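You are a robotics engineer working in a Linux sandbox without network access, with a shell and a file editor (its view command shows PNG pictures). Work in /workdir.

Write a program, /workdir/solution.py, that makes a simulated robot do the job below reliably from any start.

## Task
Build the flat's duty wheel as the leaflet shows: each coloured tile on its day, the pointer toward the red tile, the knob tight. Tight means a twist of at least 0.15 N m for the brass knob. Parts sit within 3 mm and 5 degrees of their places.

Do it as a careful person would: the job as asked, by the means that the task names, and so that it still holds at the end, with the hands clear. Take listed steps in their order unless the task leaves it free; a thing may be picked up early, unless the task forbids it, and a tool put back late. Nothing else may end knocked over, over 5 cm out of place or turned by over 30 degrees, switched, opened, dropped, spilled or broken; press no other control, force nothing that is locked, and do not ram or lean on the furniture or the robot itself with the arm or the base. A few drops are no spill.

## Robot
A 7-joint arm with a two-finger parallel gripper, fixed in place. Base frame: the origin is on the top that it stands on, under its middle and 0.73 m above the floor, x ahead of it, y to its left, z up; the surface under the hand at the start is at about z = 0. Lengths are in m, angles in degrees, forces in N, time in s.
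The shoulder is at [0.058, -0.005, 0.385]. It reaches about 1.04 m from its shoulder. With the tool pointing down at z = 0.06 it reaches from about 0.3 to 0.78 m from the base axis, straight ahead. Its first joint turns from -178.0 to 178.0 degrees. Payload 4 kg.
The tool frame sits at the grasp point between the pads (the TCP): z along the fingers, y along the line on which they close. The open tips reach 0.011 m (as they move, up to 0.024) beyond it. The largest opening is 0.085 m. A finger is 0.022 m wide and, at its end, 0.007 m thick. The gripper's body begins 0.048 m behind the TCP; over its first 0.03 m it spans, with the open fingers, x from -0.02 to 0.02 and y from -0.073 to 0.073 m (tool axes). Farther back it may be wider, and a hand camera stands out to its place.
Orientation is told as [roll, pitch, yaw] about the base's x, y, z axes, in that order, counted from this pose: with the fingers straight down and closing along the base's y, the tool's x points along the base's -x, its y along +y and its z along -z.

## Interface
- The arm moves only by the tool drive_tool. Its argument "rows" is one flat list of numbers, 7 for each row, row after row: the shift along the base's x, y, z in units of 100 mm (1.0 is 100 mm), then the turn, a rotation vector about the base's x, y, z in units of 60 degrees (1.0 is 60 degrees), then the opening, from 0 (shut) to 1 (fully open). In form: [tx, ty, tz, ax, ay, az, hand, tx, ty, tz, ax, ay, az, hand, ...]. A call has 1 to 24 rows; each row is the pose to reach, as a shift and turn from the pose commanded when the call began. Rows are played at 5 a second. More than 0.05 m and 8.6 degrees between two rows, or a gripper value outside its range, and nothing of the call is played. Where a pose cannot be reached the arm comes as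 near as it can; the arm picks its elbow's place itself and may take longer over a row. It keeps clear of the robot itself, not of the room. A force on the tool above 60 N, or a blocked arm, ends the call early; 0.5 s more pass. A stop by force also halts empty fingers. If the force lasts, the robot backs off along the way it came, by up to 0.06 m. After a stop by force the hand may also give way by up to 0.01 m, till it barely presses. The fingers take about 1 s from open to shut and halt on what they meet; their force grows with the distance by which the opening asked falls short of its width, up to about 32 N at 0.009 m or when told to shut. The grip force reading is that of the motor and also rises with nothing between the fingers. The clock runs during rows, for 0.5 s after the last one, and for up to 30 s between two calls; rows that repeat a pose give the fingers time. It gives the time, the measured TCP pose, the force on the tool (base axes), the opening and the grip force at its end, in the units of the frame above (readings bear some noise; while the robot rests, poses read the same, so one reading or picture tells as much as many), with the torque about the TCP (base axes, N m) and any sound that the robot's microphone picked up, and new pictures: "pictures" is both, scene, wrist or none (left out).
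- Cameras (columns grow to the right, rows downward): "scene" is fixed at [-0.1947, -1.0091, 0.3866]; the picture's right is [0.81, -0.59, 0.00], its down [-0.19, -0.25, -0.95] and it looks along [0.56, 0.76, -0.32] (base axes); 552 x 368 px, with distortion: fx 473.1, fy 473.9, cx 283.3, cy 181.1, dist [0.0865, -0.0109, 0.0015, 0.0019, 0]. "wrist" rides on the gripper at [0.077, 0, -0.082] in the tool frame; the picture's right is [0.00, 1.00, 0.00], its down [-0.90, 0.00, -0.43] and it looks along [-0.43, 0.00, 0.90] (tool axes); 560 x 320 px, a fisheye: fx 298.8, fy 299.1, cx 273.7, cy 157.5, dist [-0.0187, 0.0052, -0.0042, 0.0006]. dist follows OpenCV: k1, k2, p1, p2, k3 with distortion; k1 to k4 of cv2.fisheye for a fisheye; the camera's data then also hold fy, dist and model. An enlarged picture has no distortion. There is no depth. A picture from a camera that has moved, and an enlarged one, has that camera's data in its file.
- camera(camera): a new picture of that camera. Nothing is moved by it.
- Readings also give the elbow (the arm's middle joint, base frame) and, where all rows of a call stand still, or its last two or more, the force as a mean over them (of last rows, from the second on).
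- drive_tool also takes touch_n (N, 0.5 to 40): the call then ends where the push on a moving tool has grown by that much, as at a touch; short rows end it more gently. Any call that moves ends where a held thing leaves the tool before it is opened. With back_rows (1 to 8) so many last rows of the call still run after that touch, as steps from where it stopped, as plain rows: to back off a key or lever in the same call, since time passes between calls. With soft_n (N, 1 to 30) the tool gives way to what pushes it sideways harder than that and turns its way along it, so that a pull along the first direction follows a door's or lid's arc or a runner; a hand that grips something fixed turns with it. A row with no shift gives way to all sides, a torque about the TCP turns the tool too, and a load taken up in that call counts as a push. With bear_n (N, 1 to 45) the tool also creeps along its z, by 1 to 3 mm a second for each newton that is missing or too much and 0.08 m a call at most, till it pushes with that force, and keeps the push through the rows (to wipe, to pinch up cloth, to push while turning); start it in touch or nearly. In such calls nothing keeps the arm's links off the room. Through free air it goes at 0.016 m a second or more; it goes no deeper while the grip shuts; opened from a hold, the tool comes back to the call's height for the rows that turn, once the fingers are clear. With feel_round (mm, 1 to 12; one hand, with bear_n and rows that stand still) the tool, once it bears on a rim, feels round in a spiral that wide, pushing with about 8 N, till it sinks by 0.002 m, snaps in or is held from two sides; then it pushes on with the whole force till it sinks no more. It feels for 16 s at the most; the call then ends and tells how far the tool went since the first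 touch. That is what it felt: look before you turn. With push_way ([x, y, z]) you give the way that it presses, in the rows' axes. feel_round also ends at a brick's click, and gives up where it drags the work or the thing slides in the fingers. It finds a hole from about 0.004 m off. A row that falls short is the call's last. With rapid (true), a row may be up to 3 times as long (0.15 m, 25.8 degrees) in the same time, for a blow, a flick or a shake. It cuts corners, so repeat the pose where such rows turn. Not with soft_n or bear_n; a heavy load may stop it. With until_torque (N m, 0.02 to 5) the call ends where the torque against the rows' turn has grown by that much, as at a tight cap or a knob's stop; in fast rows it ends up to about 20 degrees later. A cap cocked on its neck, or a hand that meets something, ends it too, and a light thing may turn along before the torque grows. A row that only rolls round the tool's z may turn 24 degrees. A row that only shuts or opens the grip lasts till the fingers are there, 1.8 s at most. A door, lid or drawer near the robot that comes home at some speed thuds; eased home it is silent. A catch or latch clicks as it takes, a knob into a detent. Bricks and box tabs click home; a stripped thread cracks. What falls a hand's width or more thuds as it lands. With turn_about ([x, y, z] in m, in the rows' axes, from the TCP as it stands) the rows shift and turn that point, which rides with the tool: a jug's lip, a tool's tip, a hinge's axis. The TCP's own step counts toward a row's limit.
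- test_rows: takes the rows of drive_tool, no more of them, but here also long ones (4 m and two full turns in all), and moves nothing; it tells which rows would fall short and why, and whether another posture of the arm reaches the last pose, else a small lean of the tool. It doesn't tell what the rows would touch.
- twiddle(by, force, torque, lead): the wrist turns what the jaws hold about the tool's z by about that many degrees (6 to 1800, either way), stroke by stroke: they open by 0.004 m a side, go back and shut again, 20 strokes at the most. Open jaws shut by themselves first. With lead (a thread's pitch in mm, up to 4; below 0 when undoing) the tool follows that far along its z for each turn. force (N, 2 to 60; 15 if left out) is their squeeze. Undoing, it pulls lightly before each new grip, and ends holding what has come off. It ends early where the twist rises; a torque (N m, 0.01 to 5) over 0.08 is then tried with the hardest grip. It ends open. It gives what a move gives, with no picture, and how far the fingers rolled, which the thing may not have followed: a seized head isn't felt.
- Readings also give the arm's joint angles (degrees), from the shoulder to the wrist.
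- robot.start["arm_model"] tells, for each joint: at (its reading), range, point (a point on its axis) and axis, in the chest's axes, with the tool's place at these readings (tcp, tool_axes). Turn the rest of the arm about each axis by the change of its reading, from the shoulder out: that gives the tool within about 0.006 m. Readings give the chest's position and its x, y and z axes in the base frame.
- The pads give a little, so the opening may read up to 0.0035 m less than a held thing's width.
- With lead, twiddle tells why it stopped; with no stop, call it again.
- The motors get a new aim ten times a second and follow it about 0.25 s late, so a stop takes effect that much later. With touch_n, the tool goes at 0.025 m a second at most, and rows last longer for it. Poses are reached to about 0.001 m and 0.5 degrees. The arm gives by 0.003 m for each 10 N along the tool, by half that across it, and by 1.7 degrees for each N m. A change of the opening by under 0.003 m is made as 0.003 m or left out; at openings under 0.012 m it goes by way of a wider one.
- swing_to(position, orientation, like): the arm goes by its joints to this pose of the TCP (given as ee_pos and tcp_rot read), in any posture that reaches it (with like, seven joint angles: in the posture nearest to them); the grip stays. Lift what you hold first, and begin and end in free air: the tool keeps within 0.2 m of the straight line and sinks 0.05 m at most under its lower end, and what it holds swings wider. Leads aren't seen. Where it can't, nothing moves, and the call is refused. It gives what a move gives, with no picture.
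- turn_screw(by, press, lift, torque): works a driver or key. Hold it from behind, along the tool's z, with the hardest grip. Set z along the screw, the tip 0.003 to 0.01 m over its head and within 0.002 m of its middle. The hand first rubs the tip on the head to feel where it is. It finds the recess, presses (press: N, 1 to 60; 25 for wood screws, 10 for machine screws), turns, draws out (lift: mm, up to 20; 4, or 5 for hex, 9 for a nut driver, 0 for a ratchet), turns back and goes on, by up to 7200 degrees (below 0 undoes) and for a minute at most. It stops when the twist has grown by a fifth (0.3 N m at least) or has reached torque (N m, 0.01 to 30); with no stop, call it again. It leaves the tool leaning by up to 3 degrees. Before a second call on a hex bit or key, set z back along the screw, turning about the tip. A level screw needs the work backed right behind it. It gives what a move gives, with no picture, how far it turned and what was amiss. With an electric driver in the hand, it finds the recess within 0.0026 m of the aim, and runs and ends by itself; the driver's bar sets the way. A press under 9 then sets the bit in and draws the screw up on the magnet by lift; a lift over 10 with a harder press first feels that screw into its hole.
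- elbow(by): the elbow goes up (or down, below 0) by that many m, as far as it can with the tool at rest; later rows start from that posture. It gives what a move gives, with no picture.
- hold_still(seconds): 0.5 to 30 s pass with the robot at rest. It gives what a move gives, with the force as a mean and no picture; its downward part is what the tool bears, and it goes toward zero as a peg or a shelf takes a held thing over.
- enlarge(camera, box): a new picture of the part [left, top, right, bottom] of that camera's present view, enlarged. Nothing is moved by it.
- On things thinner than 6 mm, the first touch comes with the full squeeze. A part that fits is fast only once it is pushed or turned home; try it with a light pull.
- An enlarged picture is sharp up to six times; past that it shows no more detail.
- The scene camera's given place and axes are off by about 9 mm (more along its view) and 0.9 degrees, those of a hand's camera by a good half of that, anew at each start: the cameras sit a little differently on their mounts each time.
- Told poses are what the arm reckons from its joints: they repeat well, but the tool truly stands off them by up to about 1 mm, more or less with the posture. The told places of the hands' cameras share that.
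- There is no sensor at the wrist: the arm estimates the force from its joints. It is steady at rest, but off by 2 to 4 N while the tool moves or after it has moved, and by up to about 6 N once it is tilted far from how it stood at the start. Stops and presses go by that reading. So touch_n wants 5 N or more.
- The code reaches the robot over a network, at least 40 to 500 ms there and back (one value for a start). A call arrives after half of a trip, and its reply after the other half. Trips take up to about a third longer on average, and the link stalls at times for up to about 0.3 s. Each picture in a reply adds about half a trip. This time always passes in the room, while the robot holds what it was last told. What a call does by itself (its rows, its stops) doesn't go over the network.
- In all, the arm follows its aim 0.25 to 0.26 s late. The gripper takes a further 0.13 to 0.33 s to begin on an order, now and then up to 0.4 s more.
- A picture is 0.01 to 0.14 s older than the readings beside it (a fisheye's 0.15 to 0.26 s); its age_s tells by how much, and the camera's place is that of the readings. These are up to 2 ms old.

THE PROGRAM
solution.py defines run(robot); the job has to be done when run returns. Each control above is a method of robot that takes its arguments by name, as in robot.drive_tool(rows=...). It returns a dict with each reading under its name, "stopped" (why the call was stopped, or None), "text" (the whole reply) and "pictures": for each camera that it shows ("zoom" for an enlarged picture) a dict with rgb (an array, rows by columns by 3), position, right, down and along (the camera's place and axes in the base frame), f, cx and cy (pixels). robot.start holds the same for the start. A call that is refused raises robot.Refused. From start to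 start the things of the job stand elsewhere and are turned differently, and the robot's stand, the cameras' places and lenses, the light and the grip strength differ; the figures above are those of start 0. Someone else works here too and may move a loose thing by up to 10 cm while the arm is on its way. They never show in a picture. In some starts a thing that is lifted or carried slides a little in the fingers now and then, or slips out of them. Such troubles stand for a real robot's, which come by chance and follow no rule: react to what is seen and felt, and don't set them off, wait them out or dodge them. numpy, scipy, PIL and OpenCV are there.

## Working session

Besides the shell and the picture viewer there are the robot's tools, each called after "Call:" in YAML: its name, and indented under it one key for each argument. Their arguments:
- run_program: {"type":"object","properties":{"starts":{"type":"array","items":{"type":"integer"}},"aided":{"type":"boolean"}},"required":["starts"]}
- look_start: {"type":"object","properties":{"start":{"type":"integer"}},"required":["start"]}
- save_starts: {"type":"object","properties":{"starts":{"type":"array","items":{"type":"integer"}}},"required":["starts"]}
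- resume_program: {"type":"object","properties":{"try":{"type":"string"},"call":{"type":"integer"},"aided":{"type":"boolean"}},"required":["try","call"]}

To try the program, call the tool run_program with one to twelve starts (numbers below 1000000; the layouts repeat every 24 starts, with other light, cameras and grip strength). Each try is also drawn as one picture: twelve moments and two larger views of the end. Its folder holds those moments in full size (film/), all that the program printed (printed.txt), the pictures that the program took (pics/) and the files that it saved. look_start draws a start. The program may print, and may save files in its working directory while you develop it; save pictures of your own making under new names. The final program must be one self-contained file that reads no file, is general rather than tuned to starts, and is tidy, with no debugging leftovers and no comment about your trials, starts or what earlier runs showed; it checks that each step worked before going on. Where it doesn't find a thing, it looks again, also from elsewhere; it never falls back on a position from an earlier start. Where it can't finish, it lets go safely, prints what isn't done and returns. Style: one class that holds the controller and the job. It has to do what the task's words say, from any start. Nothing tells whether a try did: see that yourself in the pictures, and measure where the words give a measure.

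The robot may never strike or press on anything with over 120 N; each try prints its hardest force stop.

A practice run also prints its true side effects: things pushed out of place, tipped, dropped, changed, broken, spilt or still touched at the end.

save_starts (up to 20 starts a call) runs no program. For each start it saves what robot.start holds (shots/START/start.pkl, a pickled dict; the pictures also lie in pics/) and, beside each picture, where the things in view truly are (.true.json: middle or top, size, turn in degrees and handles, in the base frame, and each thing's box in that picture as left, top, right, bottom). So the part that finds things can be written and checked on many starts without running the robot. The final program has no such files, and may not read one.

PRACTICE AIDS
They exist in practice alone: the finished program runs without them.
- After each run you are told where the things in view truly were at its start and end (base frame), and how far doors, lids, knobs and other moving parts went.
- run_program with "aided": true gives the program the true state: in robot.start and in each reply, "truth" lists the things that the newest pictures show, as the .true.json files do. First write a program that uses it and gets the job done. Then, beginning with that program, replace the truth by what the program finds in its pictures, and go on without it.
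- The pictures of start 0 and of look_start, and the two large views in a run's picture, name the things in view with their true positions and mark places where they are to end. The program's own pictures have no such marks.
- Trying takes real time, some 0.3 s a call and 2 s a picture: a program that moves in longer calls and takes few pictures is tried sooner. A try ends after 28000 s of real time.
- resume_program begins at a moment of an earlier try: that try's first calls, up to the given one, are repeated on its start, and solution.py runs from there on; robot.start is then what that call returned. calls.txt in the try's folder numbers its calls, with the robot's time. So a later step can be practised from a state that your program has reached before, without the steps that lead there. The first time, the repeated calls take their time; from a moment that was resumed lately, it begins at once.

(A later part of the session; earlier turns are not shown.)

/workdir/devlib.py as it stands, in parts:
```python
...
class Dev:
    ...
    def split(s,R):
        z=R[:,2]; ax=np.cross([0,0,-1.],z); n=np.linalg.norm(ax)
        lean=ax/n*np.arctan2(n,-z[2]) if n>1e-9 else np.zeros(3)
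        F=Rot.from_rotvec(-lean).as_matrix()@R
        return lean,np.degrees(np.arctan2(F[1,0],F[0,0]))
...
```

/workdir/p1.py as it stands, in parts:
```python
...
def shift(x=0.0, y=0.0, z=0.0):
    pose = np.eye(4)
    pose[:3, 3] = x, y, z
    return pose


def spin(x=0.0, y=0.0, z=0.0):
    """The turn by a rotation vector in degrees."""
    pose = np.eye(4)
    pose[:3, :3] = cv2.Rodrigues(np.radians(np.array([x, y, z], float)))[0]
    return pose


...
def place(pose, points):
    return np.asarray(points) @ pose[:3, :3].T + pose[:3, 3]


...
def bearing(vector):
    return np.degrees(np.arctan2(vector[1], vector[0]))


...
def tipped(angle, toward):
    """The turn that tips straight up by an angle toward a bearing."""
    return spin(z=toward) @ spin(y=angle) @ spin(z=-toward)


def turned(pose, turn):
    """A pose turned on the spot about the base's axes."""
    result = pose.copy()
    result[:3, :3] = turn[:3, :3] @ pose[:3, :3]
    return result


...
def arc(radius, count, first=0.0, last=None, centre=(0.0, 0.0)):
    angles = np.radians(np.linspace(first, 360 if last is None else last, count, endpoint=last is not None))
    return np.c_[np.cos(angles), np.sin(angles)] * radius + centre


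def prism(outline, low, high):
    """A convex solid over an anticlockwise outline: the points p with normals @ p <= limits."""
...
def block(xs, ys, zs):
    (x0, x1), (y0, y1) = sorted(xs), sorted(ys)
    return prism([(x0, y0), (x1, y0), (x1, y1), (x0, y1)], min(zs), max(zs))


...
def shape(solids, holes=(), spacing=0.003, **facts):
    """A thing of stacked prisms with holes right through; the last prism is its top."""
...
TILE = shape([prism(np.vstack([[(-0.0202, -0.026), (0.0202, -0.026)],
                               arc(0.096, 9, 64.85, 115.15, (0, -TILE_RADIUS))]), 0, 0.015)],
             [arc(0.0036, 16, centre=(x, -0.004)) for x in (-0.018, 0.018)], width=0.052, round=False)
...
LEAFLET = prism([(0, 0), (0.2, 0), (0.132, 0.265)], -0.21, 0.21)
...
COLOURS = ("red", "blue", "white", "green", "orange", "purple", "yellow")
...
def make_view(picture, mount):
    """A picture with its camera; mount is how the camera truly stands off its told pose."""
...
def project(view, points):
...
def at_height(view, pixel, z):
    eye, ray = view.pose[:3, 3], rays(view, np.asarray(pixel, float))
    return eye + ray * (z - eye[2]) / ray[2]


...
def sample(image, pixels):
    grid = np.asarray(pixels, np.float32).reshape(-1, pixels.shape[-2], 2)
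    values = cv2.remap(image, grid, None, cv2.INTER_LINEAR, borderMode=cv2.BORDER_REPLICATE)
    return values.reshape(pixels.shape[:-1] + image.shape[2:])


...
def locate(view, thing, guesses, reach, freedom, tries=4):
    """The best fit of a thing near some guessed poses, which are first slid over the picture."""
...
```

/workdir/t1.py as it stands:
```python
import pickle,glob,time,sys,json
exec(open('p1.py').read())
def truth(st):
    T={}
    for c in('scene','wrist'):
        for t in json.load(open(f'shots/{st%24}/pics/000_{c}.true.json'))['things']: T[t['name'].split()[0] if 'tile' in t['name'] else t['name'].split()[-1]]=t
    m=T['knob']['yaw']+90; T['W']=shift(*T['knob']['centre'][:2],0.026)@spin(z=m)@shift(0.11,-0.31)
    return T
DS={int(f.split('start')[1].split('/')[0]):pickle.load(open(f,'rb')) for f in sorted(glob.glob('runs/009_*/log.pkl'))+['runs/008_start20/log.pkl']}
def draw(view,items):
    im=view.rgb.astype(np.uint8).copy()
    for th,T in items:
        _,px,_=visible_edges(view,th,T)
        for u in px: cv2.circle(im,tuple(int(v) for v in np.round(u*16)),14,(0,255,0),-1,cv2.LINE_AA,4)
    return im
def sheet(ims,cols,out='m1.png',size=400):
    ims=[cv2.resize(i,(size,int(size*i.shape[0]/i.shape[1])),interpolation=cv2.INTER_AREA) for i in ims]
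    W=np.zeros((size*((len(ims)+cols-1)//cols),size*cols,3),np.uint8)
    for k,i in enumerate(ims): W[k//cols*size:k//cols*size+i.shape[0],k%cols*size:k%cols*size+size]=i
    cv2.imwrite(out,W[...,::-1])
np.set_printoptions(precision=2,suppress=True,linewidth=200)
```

View /workdir/m1.png

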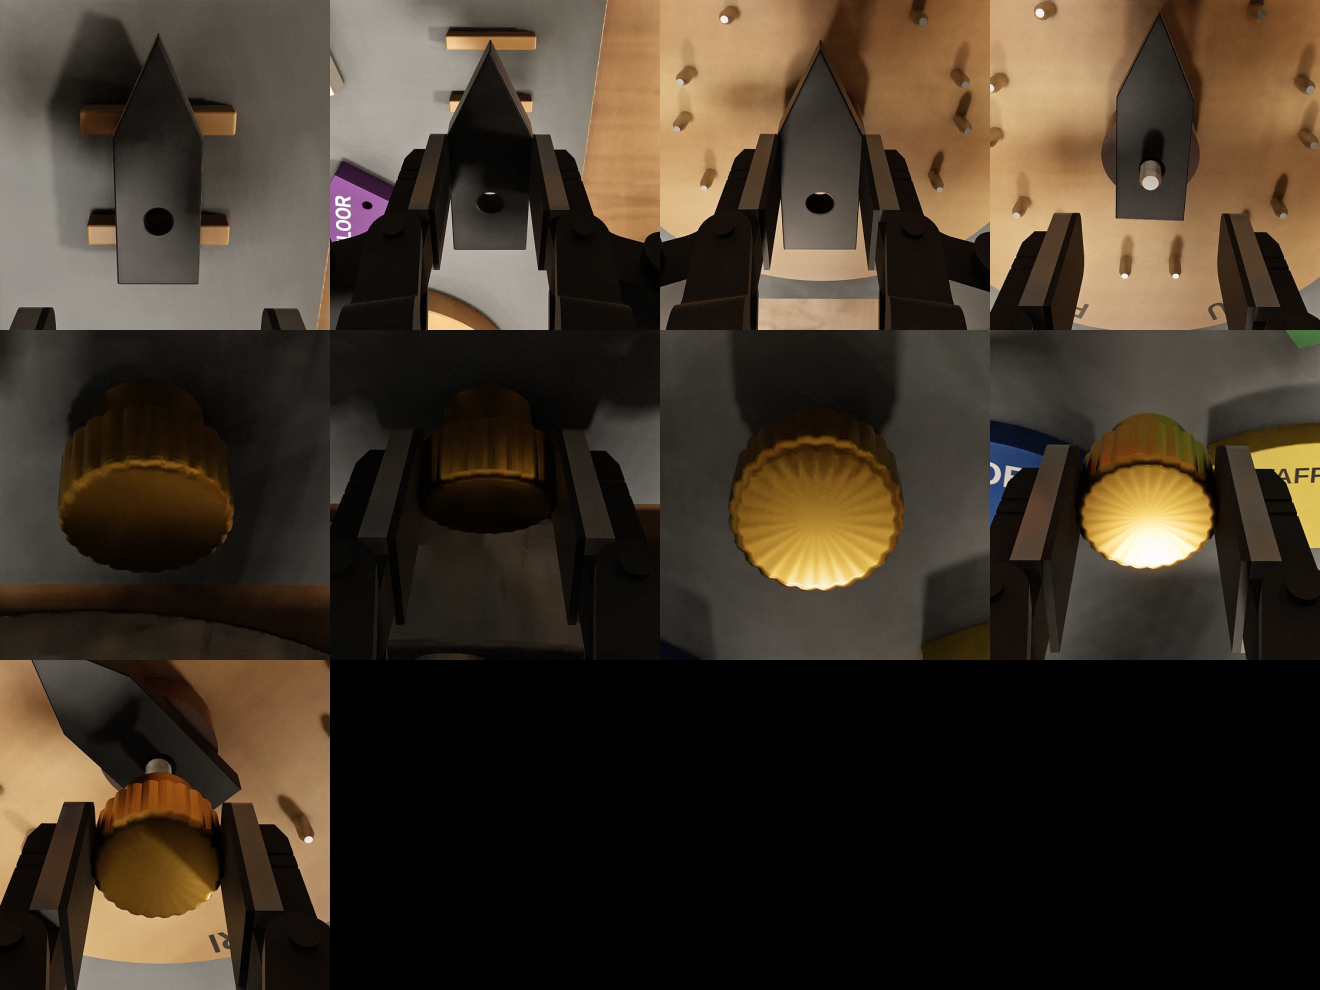

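```bash
cd /workdir && cat > t6.py <<'E'
exec(open('t1.py').read())
M=pickle.load(open('mounts.pkl','rb'))
def tp(th,n,t):
    yaw=t['yaw']+(90 if n=='pointer' else 0)
    P=spin(z=yaw); return shift(*(np.array(t['centre'])-place(P,th.middle)))@P
D={}
for st,L in DS.items():
    T=truth(st); mount,W=M[st]; e=[]
    for p in [p for p in L if p['tag'] in COLOURS]:
        v=make_view(p,mount); P=tp(TILE,'t',T[p['tag']])
        s,P=locate(v,TILE,[P]+[turned(P,tipped(12,b)) for b in range(0,360,45)],0.012,[.005]*3+[5]*3); e.append(place(P,TILE.middle)-T[p['tag']]['centre'])
    D[st]=np.median(e,0)
def ev(n,th):
    S=[];E=[]
    for st,L in DS.items():
        T=truth(st); v=make_view([p for p in L if p['tag']==n][0],M[st][0])
        s,P=locate(v,th,[tp(th,n,T[n])],0.008,[.004,.004,.004,1,1,3]); S.append(s); E.append((place(P,th.middle)-T[n]['centre']-D[st])*1e3)
    return f"{np.mean(S):.3f} {np.mean(E,0)} {np.std(E,0)}"
for tail,sh,tip,hw,r,h in [(38,14,44,14,5.1,10),(37.5,14,43,13.7,5.1,10),(37.5,13,43,13.7,5.1,10),(37.5,12,43,13.7,5.1,10),(37.5,13,44,13.7,5.1,10),(37.5,13,42,13.7,5.1,10),(37.5,13,43,13.7,4.7,10),(37.5,13,43,14,4.7,10),(37,13,43,13.7,4.7,10),(38,13,43,13.7,4.7,10),(37.5,13,43,13.7,4.4,10)]:
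    k=1e-3; th=shape([prism(np.array([(-tail,-hw),(sh,-hw),(tip,0),(sh,hw),(-tail,hw)])*k,0,h*k)],[arc(r*k,20,centre=(-0.014,0))])
    print(tail,sh,tip,hw,r,ev('pointer',th))
for rn,hs,rh,ht in [(11,11,15.7,25.7),(11,11,15.4,25.5),(11,10,15.4,25.5),(11,9,15.4,25.5),(11,8,15.4,25.5),(12,10,15.4,25.5),(10,10,15.4,25.5),(11,10,15.4,25),(11,10,15.4,26),(11,12,15.4,25.5),(13,10,15.4,25.5)]:
    k=1e-3; th=shape([prism(arc(rn*k,24),0,hs*k),prism(arc(rh*k,36),hs*k,ht*k)],spacing=0.002)
    print(rn,hs,rh,ht,ev('knob',th))
E
python3 t6.py
cat > t7.py <<'E'
exec(open('t1.py').read())
M=pickle.load(open('mounts.pkl','rb'))
def fingertip(o): return np.sqrt(.0571**2-(o/2-.0049)**2)-.032
def fingers(o):
    tip,inner=-fingertip(o),o/2
    return [block((-half, half), (side * inner, side * (inner + thick)), (tip + low, tip + high))
            for side in (1, -1) for half, thick, low, high in ((0.011, 0.0075, 0, 0.038), (0.0135, 0.016, 0.012, 0.038), (0.0195, 0.03, 0.038, 0.07))]
def wire(im,v,P,s,c=(0,255,0)):
    o=s.outline; n=len(o)
    segs=[(np.r_[o[i],z],np.r_[o[(i+1)%n],z]) for i in range(n) for z in(s.low,s.high)]+[(np.r_[q,s.low],np.r_[q,s.high]) for q in o]
    for a,b in segs:
        u=project(v,place(P,np.linspace(a,b,12))); cv2.polylines(im,[np.clip(u,-3000,3000).round().astype(np.int32)],False,c,1,cv2.LINE_AA)
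def hand(p):
    H=shift(*p['ee_pos']); H[:3,:3]=Rotation.from_euler('xyz',p['tcp_rot'],degrees=True).as_matrix(); return H@spin(z=180)
ims=[]
c=pickle.load(open('cal0.pkl','rb')); print(c[1]*1e3)
L=pickle.load(open('runs/007_start0/log.pkl','rb'))
for p in L:
    if p['tag'] in('ptrover','knobheld2'):
        v=make_view(p,np.eye(4)); im=p['rgb'].copy()
        for s in fingers(p['opening']): wire(im,v,hand(p),s)
        ims.append(im)
def find_leaflet(view,near):
    paper=cv2.GaussianBlur(view.rgb.min(2),(0,0),1)
    def border(inset):
        across,up=np.linspace(-0.2,0.2,15),np.linspace(0.01,0.2,8)
        flat=np.vstack([np.c_[across,np.full(15,inset)]]+[np.c_[np.full(8,s*(0.21-inset)),up] for s in(1,-1)])
        return np.c_[flat[:,1]*0.446,flat[:,0],flat[:,1]*0.895]
    grid=np.stack(np.meshgrid(*[np.arange(-0.25,0.25,0.008)]*2,[0]),-1).reshape(-1,1,3); best=(0,None)
    for yaw in range(-40,41,2):
        pose=near@spin(z=yaw)
        inner,outer=(sample(paper,project(view,place(pose,border(i))+grid)) for i in(0.008,-0.008))
        sc=np.tanh((inner-outer)/60).mean(1); k=sc.argmax()
        if sc[k]>best[0]: best=sc[k],shift(*grid[k,0])@pose
    return best
for st,L in DS.items():
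    p=[p for p in L if p['tag']=='leaflet'][0]; v=make_view(p,M[st][0]); t0=time.time()
    s,P=find_leaflet(v,M[st][1]@shift(0.2,0,-0.026)); t=truth(st).get('leaflet',{})
    print(st,round(s,2),place(P,[0.0965,0,0])*1e3,bearing(P[:,0])-90,t.get('centre'),t.get('yaw'),round(time.time()-t0,2))
    if st in(9,20):
        im=p['rgb'].copy(); wire(im,v,P@spin(x=90),LEAFLET)
        for s in fingers(.085): wire(im,v,hand(p),s)
        ims.append(im)
        p=[p for p in L if p['tag']=='survey'][1]; v=make_view(p,M[st][0]); im=p['rgb'].copy()
        wire(im,v,np.eye(4),block((-.125,.125),(-.125,.125),(.075,.11)),(255,0,0))
        for s in fingers(.085): wire(im,v,hand(p),s)
        ims.append(im)
sheet(ims,3,size=500)
E
python3 t7.py
```

```text
38 14 44 14 5.1 0.763 [-0.75  1.78 -3.08] [1.49 0.79 0.89]
37.5 14 43 13.7 5.1 0.726 [-0.43  0.32  0.23] [1.03 0.62 0.74]
37.5 13 43 13.7 5.1 0.731 [-0.51  0.03  0.61] [1.16 0.94 0.96]
37.5 12 43 13.7 5.1 0.716 [-0.44 -0.32  1.22] [1.07 0.96 0.96]
37.5 13 44 13.7 5.1 0.720 [-0.42 -0.06  0.07] [1.03 0.8  0.7 ]
37.5 13 42 13.7 5.1 0.735 [-0.48  0.27  1.03] [1.14 0.9  0.99]
37.5 13 43 13.7 4.7 0.796 [-0.41 -0.22  1.02] [1.02 0.69 0.5 ]
37.5 13 43 14 4.7 0.784 [-0.7   1.3  -1.92] [1.32 0.87 1.08]
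37 13 43 13.7 4.7 0.793 [-0.47 -0.26  0.67] [1.09 0.91 0.88]
38 13 43 13.7 4.7 0.781 [-0.47 -0.02  1.11] [1.08 0.85 0.72]
37.5 13 43 13.7 4.4 0.740 [-0.37 -0.32  1.21] [0.98 0.63 0.5 ]
11 11 15.7 25.7 0.706 [-2.37 -0.28 -3.29] [0.85 0.65 0.32]
11 11 15.4 25.5 0.747 [-1.14 -0.18 -1.86] [0.61 0.56 0.46]
11 10 15.4 25.5 0.672 [-1.63 -0.38 -2.32] [0.81 0.54 0.51]
11 9 15.4 25.5 0.663 [-0.22  0.06 -1.21] [0.55 1.04 0.28]
11 8 15.4 25.5 0.674 [-0.24  0.04 -1.22] [0.58 1.1  0.29]
12 10 15.4 25.5 0.636 [-2.73 -0.29 -3.38] [2.63 0.95 2.24]
10 10 15.4 25.5 0.687 [ 1.12  0.14 -0.14] [1.56 1.75 1.13]
11 10 15.4 25 0.703 [-0.78 -0.2  -1.36] [0.84 0.62 0.59]
11 10 15.4 26 0.639 [-1.71 -0.56 -2.75] [0.55 0.5  0.65]
11 12 15.4 25.5 0.777 [-0.36  0.04 -1.29] [0.65 0.93 0.41]
13 10 15.4 25.5 0.614 [ 1.05 -0.06 -0.3 ] [2.72 1.98 2.09]
[ 0.56 -0.11  2.6   3.46  6.99 -7.15  0.  ]
11 0.89 [ 613.17 -305.34   -0.03] -91.90504877981995 [0.613, -0.306, 0.133] -93.0 0.94
3 0.87 [ 626.01 -351.06    0.65] -76.01016348942129 [0.624, -0.357, 0.133] -76.0 0.94
4 0.82 [ 597.17 -244.37   -0.34] -93.83994648459607 [0.597, -0.247, 0.133] -93.0 0.95
7 0.85 [ 628.12 -317.11   -0.72] -92.37833261676339 None None 0.95
9 0.87 [685.68 224.5    0.78] -39.12126547817989 None None 0.95
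20 0.83 [ 613.17 -320.84    0.4 ] -93.83959735373975 None None 0.93
```

View /workdir/m1.png

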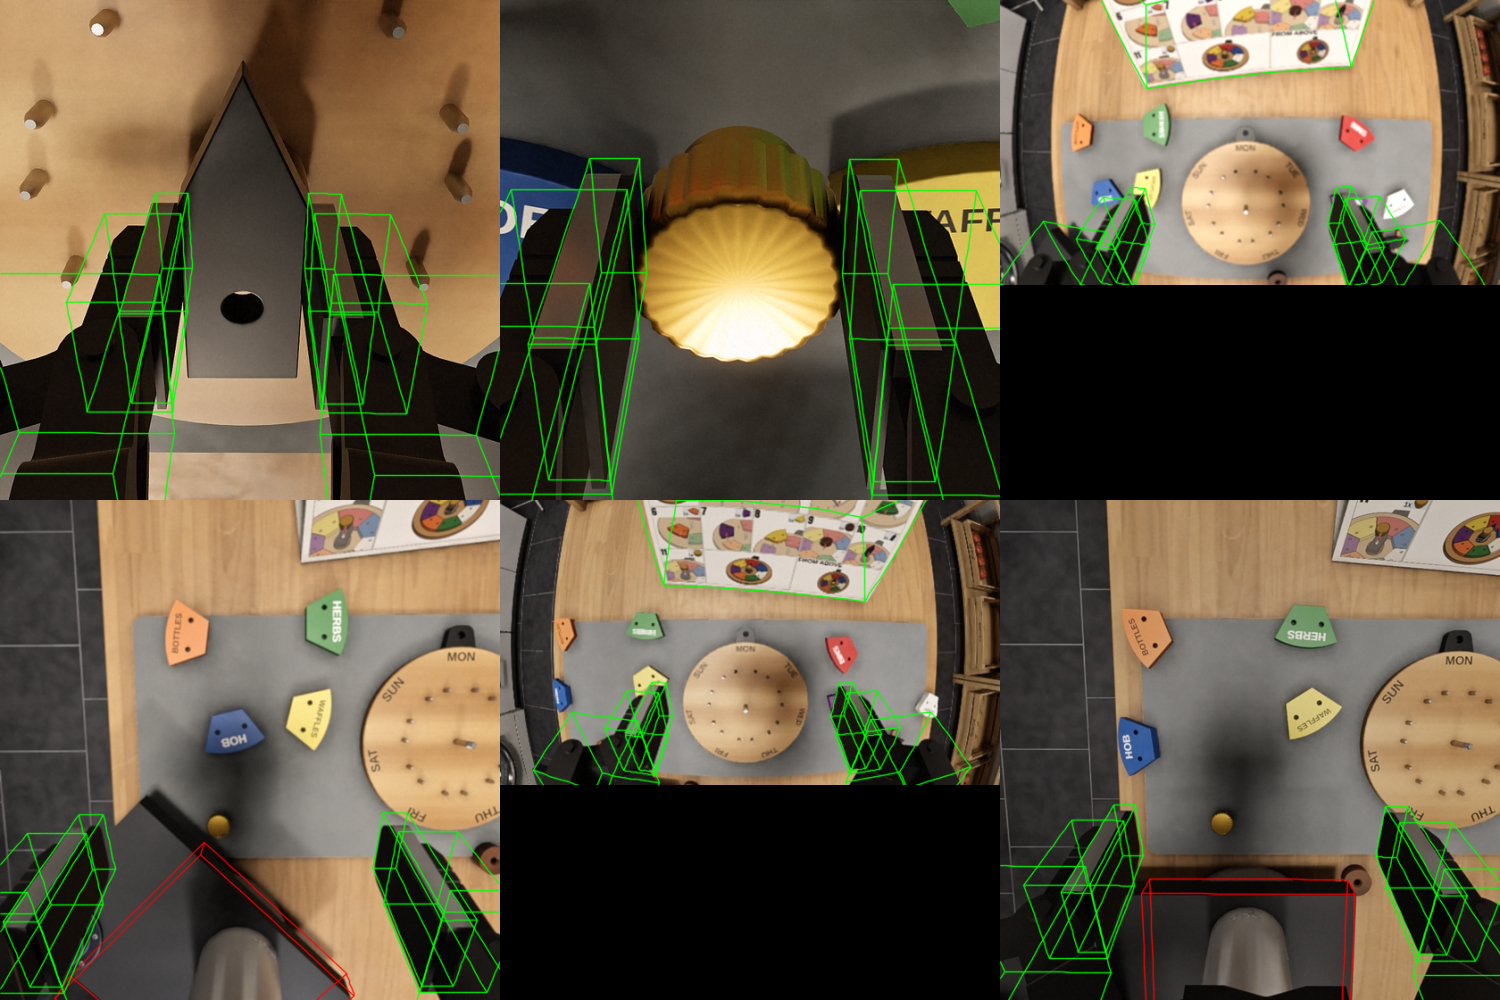

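```bash
cd /workdir
cat > t8.py <<'E'
exec(open('t7.py').read().split('ims=[]')[0])
ims=[]
for st in (9,20):
    p=[p for p in DS[st] if p['tag']=='survey'][1]; v=make_view(p,M[st][0])
    if st==9:
        for u in((140,800),(152,790)): print([at_height(v,np.array([u[0],u[1]-500])*560/500,z) for z in(.075,.11)])
    p=[p for p in DS[st] if p['tag']=='startscene'][0]; v=make_view(p,np.eye(4)); im=(255*(p['rgb']/255.)**0.6).astype(np.uint8)
    wire(im,v,np.eye(4),block((-.125,.125),(-.125,.21),(.075,.11)),(255,0,0)); wire(im,v,np.eye(4),prism(arc(.12,24),0,.075),(0,255,0))
    ims.append(im)
    p=[p for p in DS[st] if p['tag']=='knob'][0]; v=make_view(p,M[st][0]); im=(255*(p['rgb']/255.)**0.5).astype(np.uint8)
    wire(im,v,np.eye(4),prism(arc(.12,48),0,.012),(0,255,0)); ims.append(im)
sheet(ims,2,size=600)
E
python3 t8.py
```

```text
[array([0.11, 0.22, 0.08]), array([0.12, 0.21, 0.11])]
[array([0.13, 0.21, 0.08]), array([0.14, 0.21, 0.11])]
```

View /workdir/m1.png

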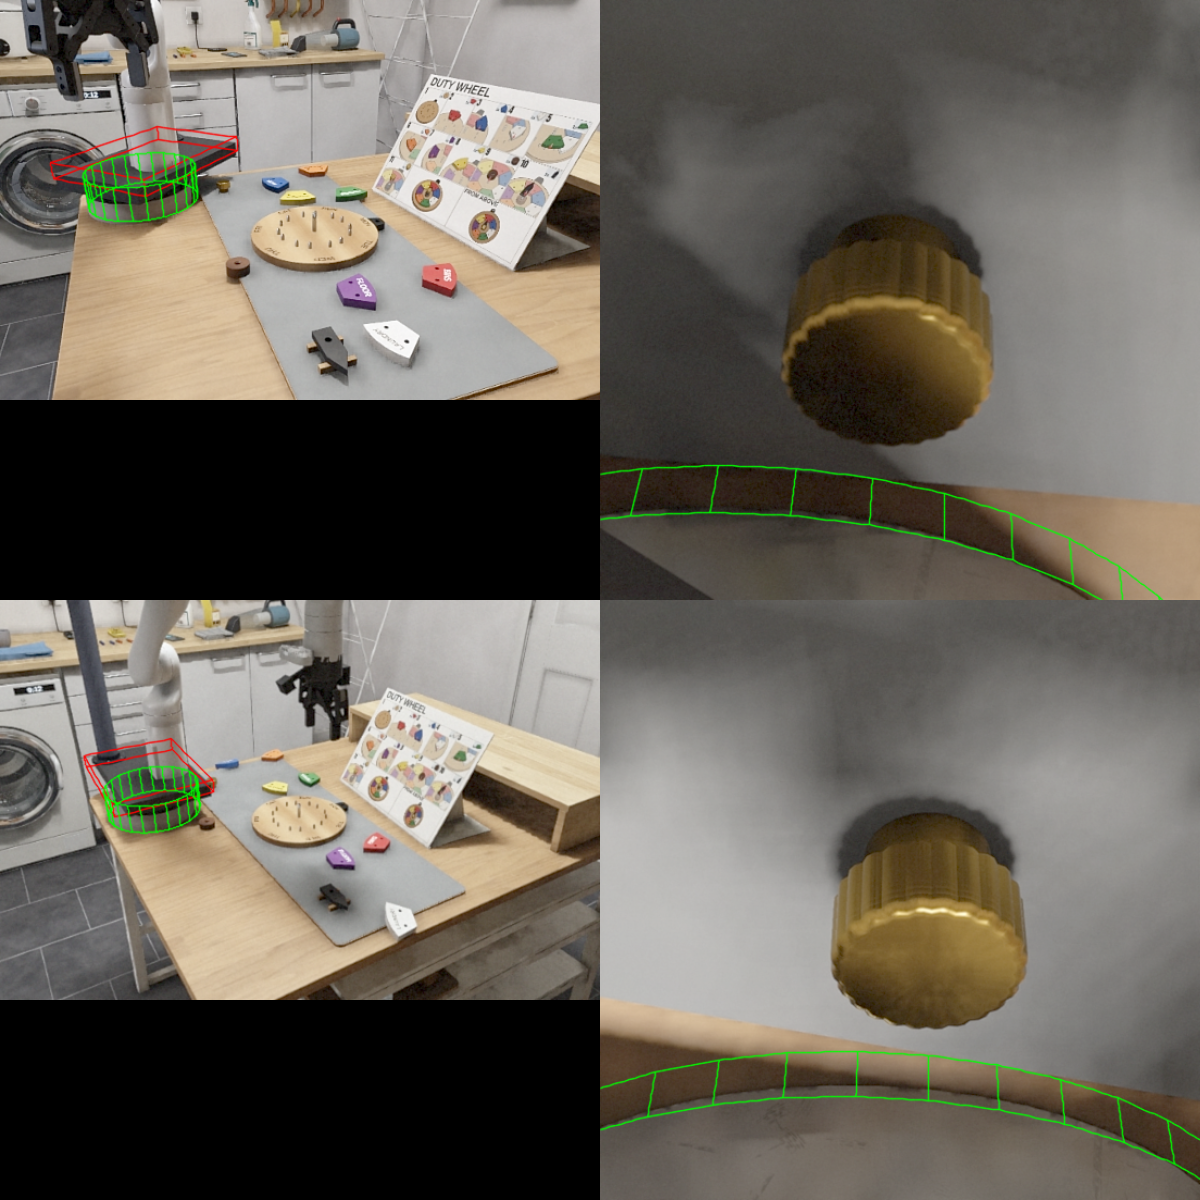

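```bash
cd /workdir && python3 - <<'E'
s=open('t6.py').read()
a=s.index('for tail'); b=s.index(']:\n',a)
s=s[:a]+'for tail,sh,tip,hw,r,h in [(37.3,13,43.3,13.8,4.75,10),(37.3,14,43.3,13.8,4.75,10),(37.3,14,44,13.8,4.75,10),(37.3,15,43.3,13.8,4.75,10),(37.6,14,43.3,13.8,4.75,10),(37.3,14,42.6,13.8,4.75,10),(37.3,14,43.3,13.75,4.9,10)'+s[b:]
a=s.index('for rn'); b=s.index(']:\n',a)
s=s[:a]+'for rn,hs,rh,ht in [(11,12,15.3,25.5),(11,13,15.3,25.5),(11,12.5,15.3,25.7),(11,12,15.2,25.5),(10.7,12,15.3,25.5),(11,12,15.3,25.2),(11,13,15.3,26),(11,14,15.3,25.5)'+s[b:]
exec(s)
E
```

```text
37.3 13 43.3 13.8 4.75 0.796 [-0.55  0.21 -0.24] [1.21 0.95 1.  ]
37.3 14 43.3 13.8 4.75 0.791 [-0.47  0.52 -0.68] [1.06 0.58 0.67]
37.3 14 44 13.8 4.75 0.791 [-0.44  0.53 -1.16] [1.01 0.51 0.65]
37.3 15 43.3 13.8 4.75 0.767 [-0.54  0.91 -1.37] [1.11 0.49 0.61]
37.6 14 43.3 13.8 4.75 0.793 [-0.51  0.67 -0.71] [1.08 0.51 0.65]
37.3 14 42.6 13.8 4.75 0.777 [-0.5   0.69 -0.41] [1.13 0.61 0.68]
37.3 14 43.3 13.75 4.9 0.784 [-0.45  0.35 -0.27] [1.03 0.59 0.63]
11 12 15.3 25.5 0.757 [ 0.05  0.07 -0.87] [0.6  1.03 0.35]
11 13 15.3 25.5 0.691 [ 0.95  0.25 -0.16] [0.62 1.27 0.45]
11 12.5 15.3 25.7 0.738 [ 0.12  0.09 -0.9 ] [0.62 1.05 0.39]
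11 12 15.2 25.5 0.729 [ 0.4   0.11 -0.49] [0.61 1.18 0.3 ]
10.7 12 15.3 25.5 0.769 [ 0.61  0.22 -0.4 ] [0.61 1.21 0.44]
11 12 15.3 25.2 0.789 [ 0.64  0.21 -0.24] [0.61 1.2  0.44]
11 13 15.3 26 0.684 [ 0.03  0.07 -1.12] [0.66 1.05 0.38]
11 14 15.3 25.5 0.613 [ 1.09  0.25 -0.09] [0.6  1.34 0.32]
```

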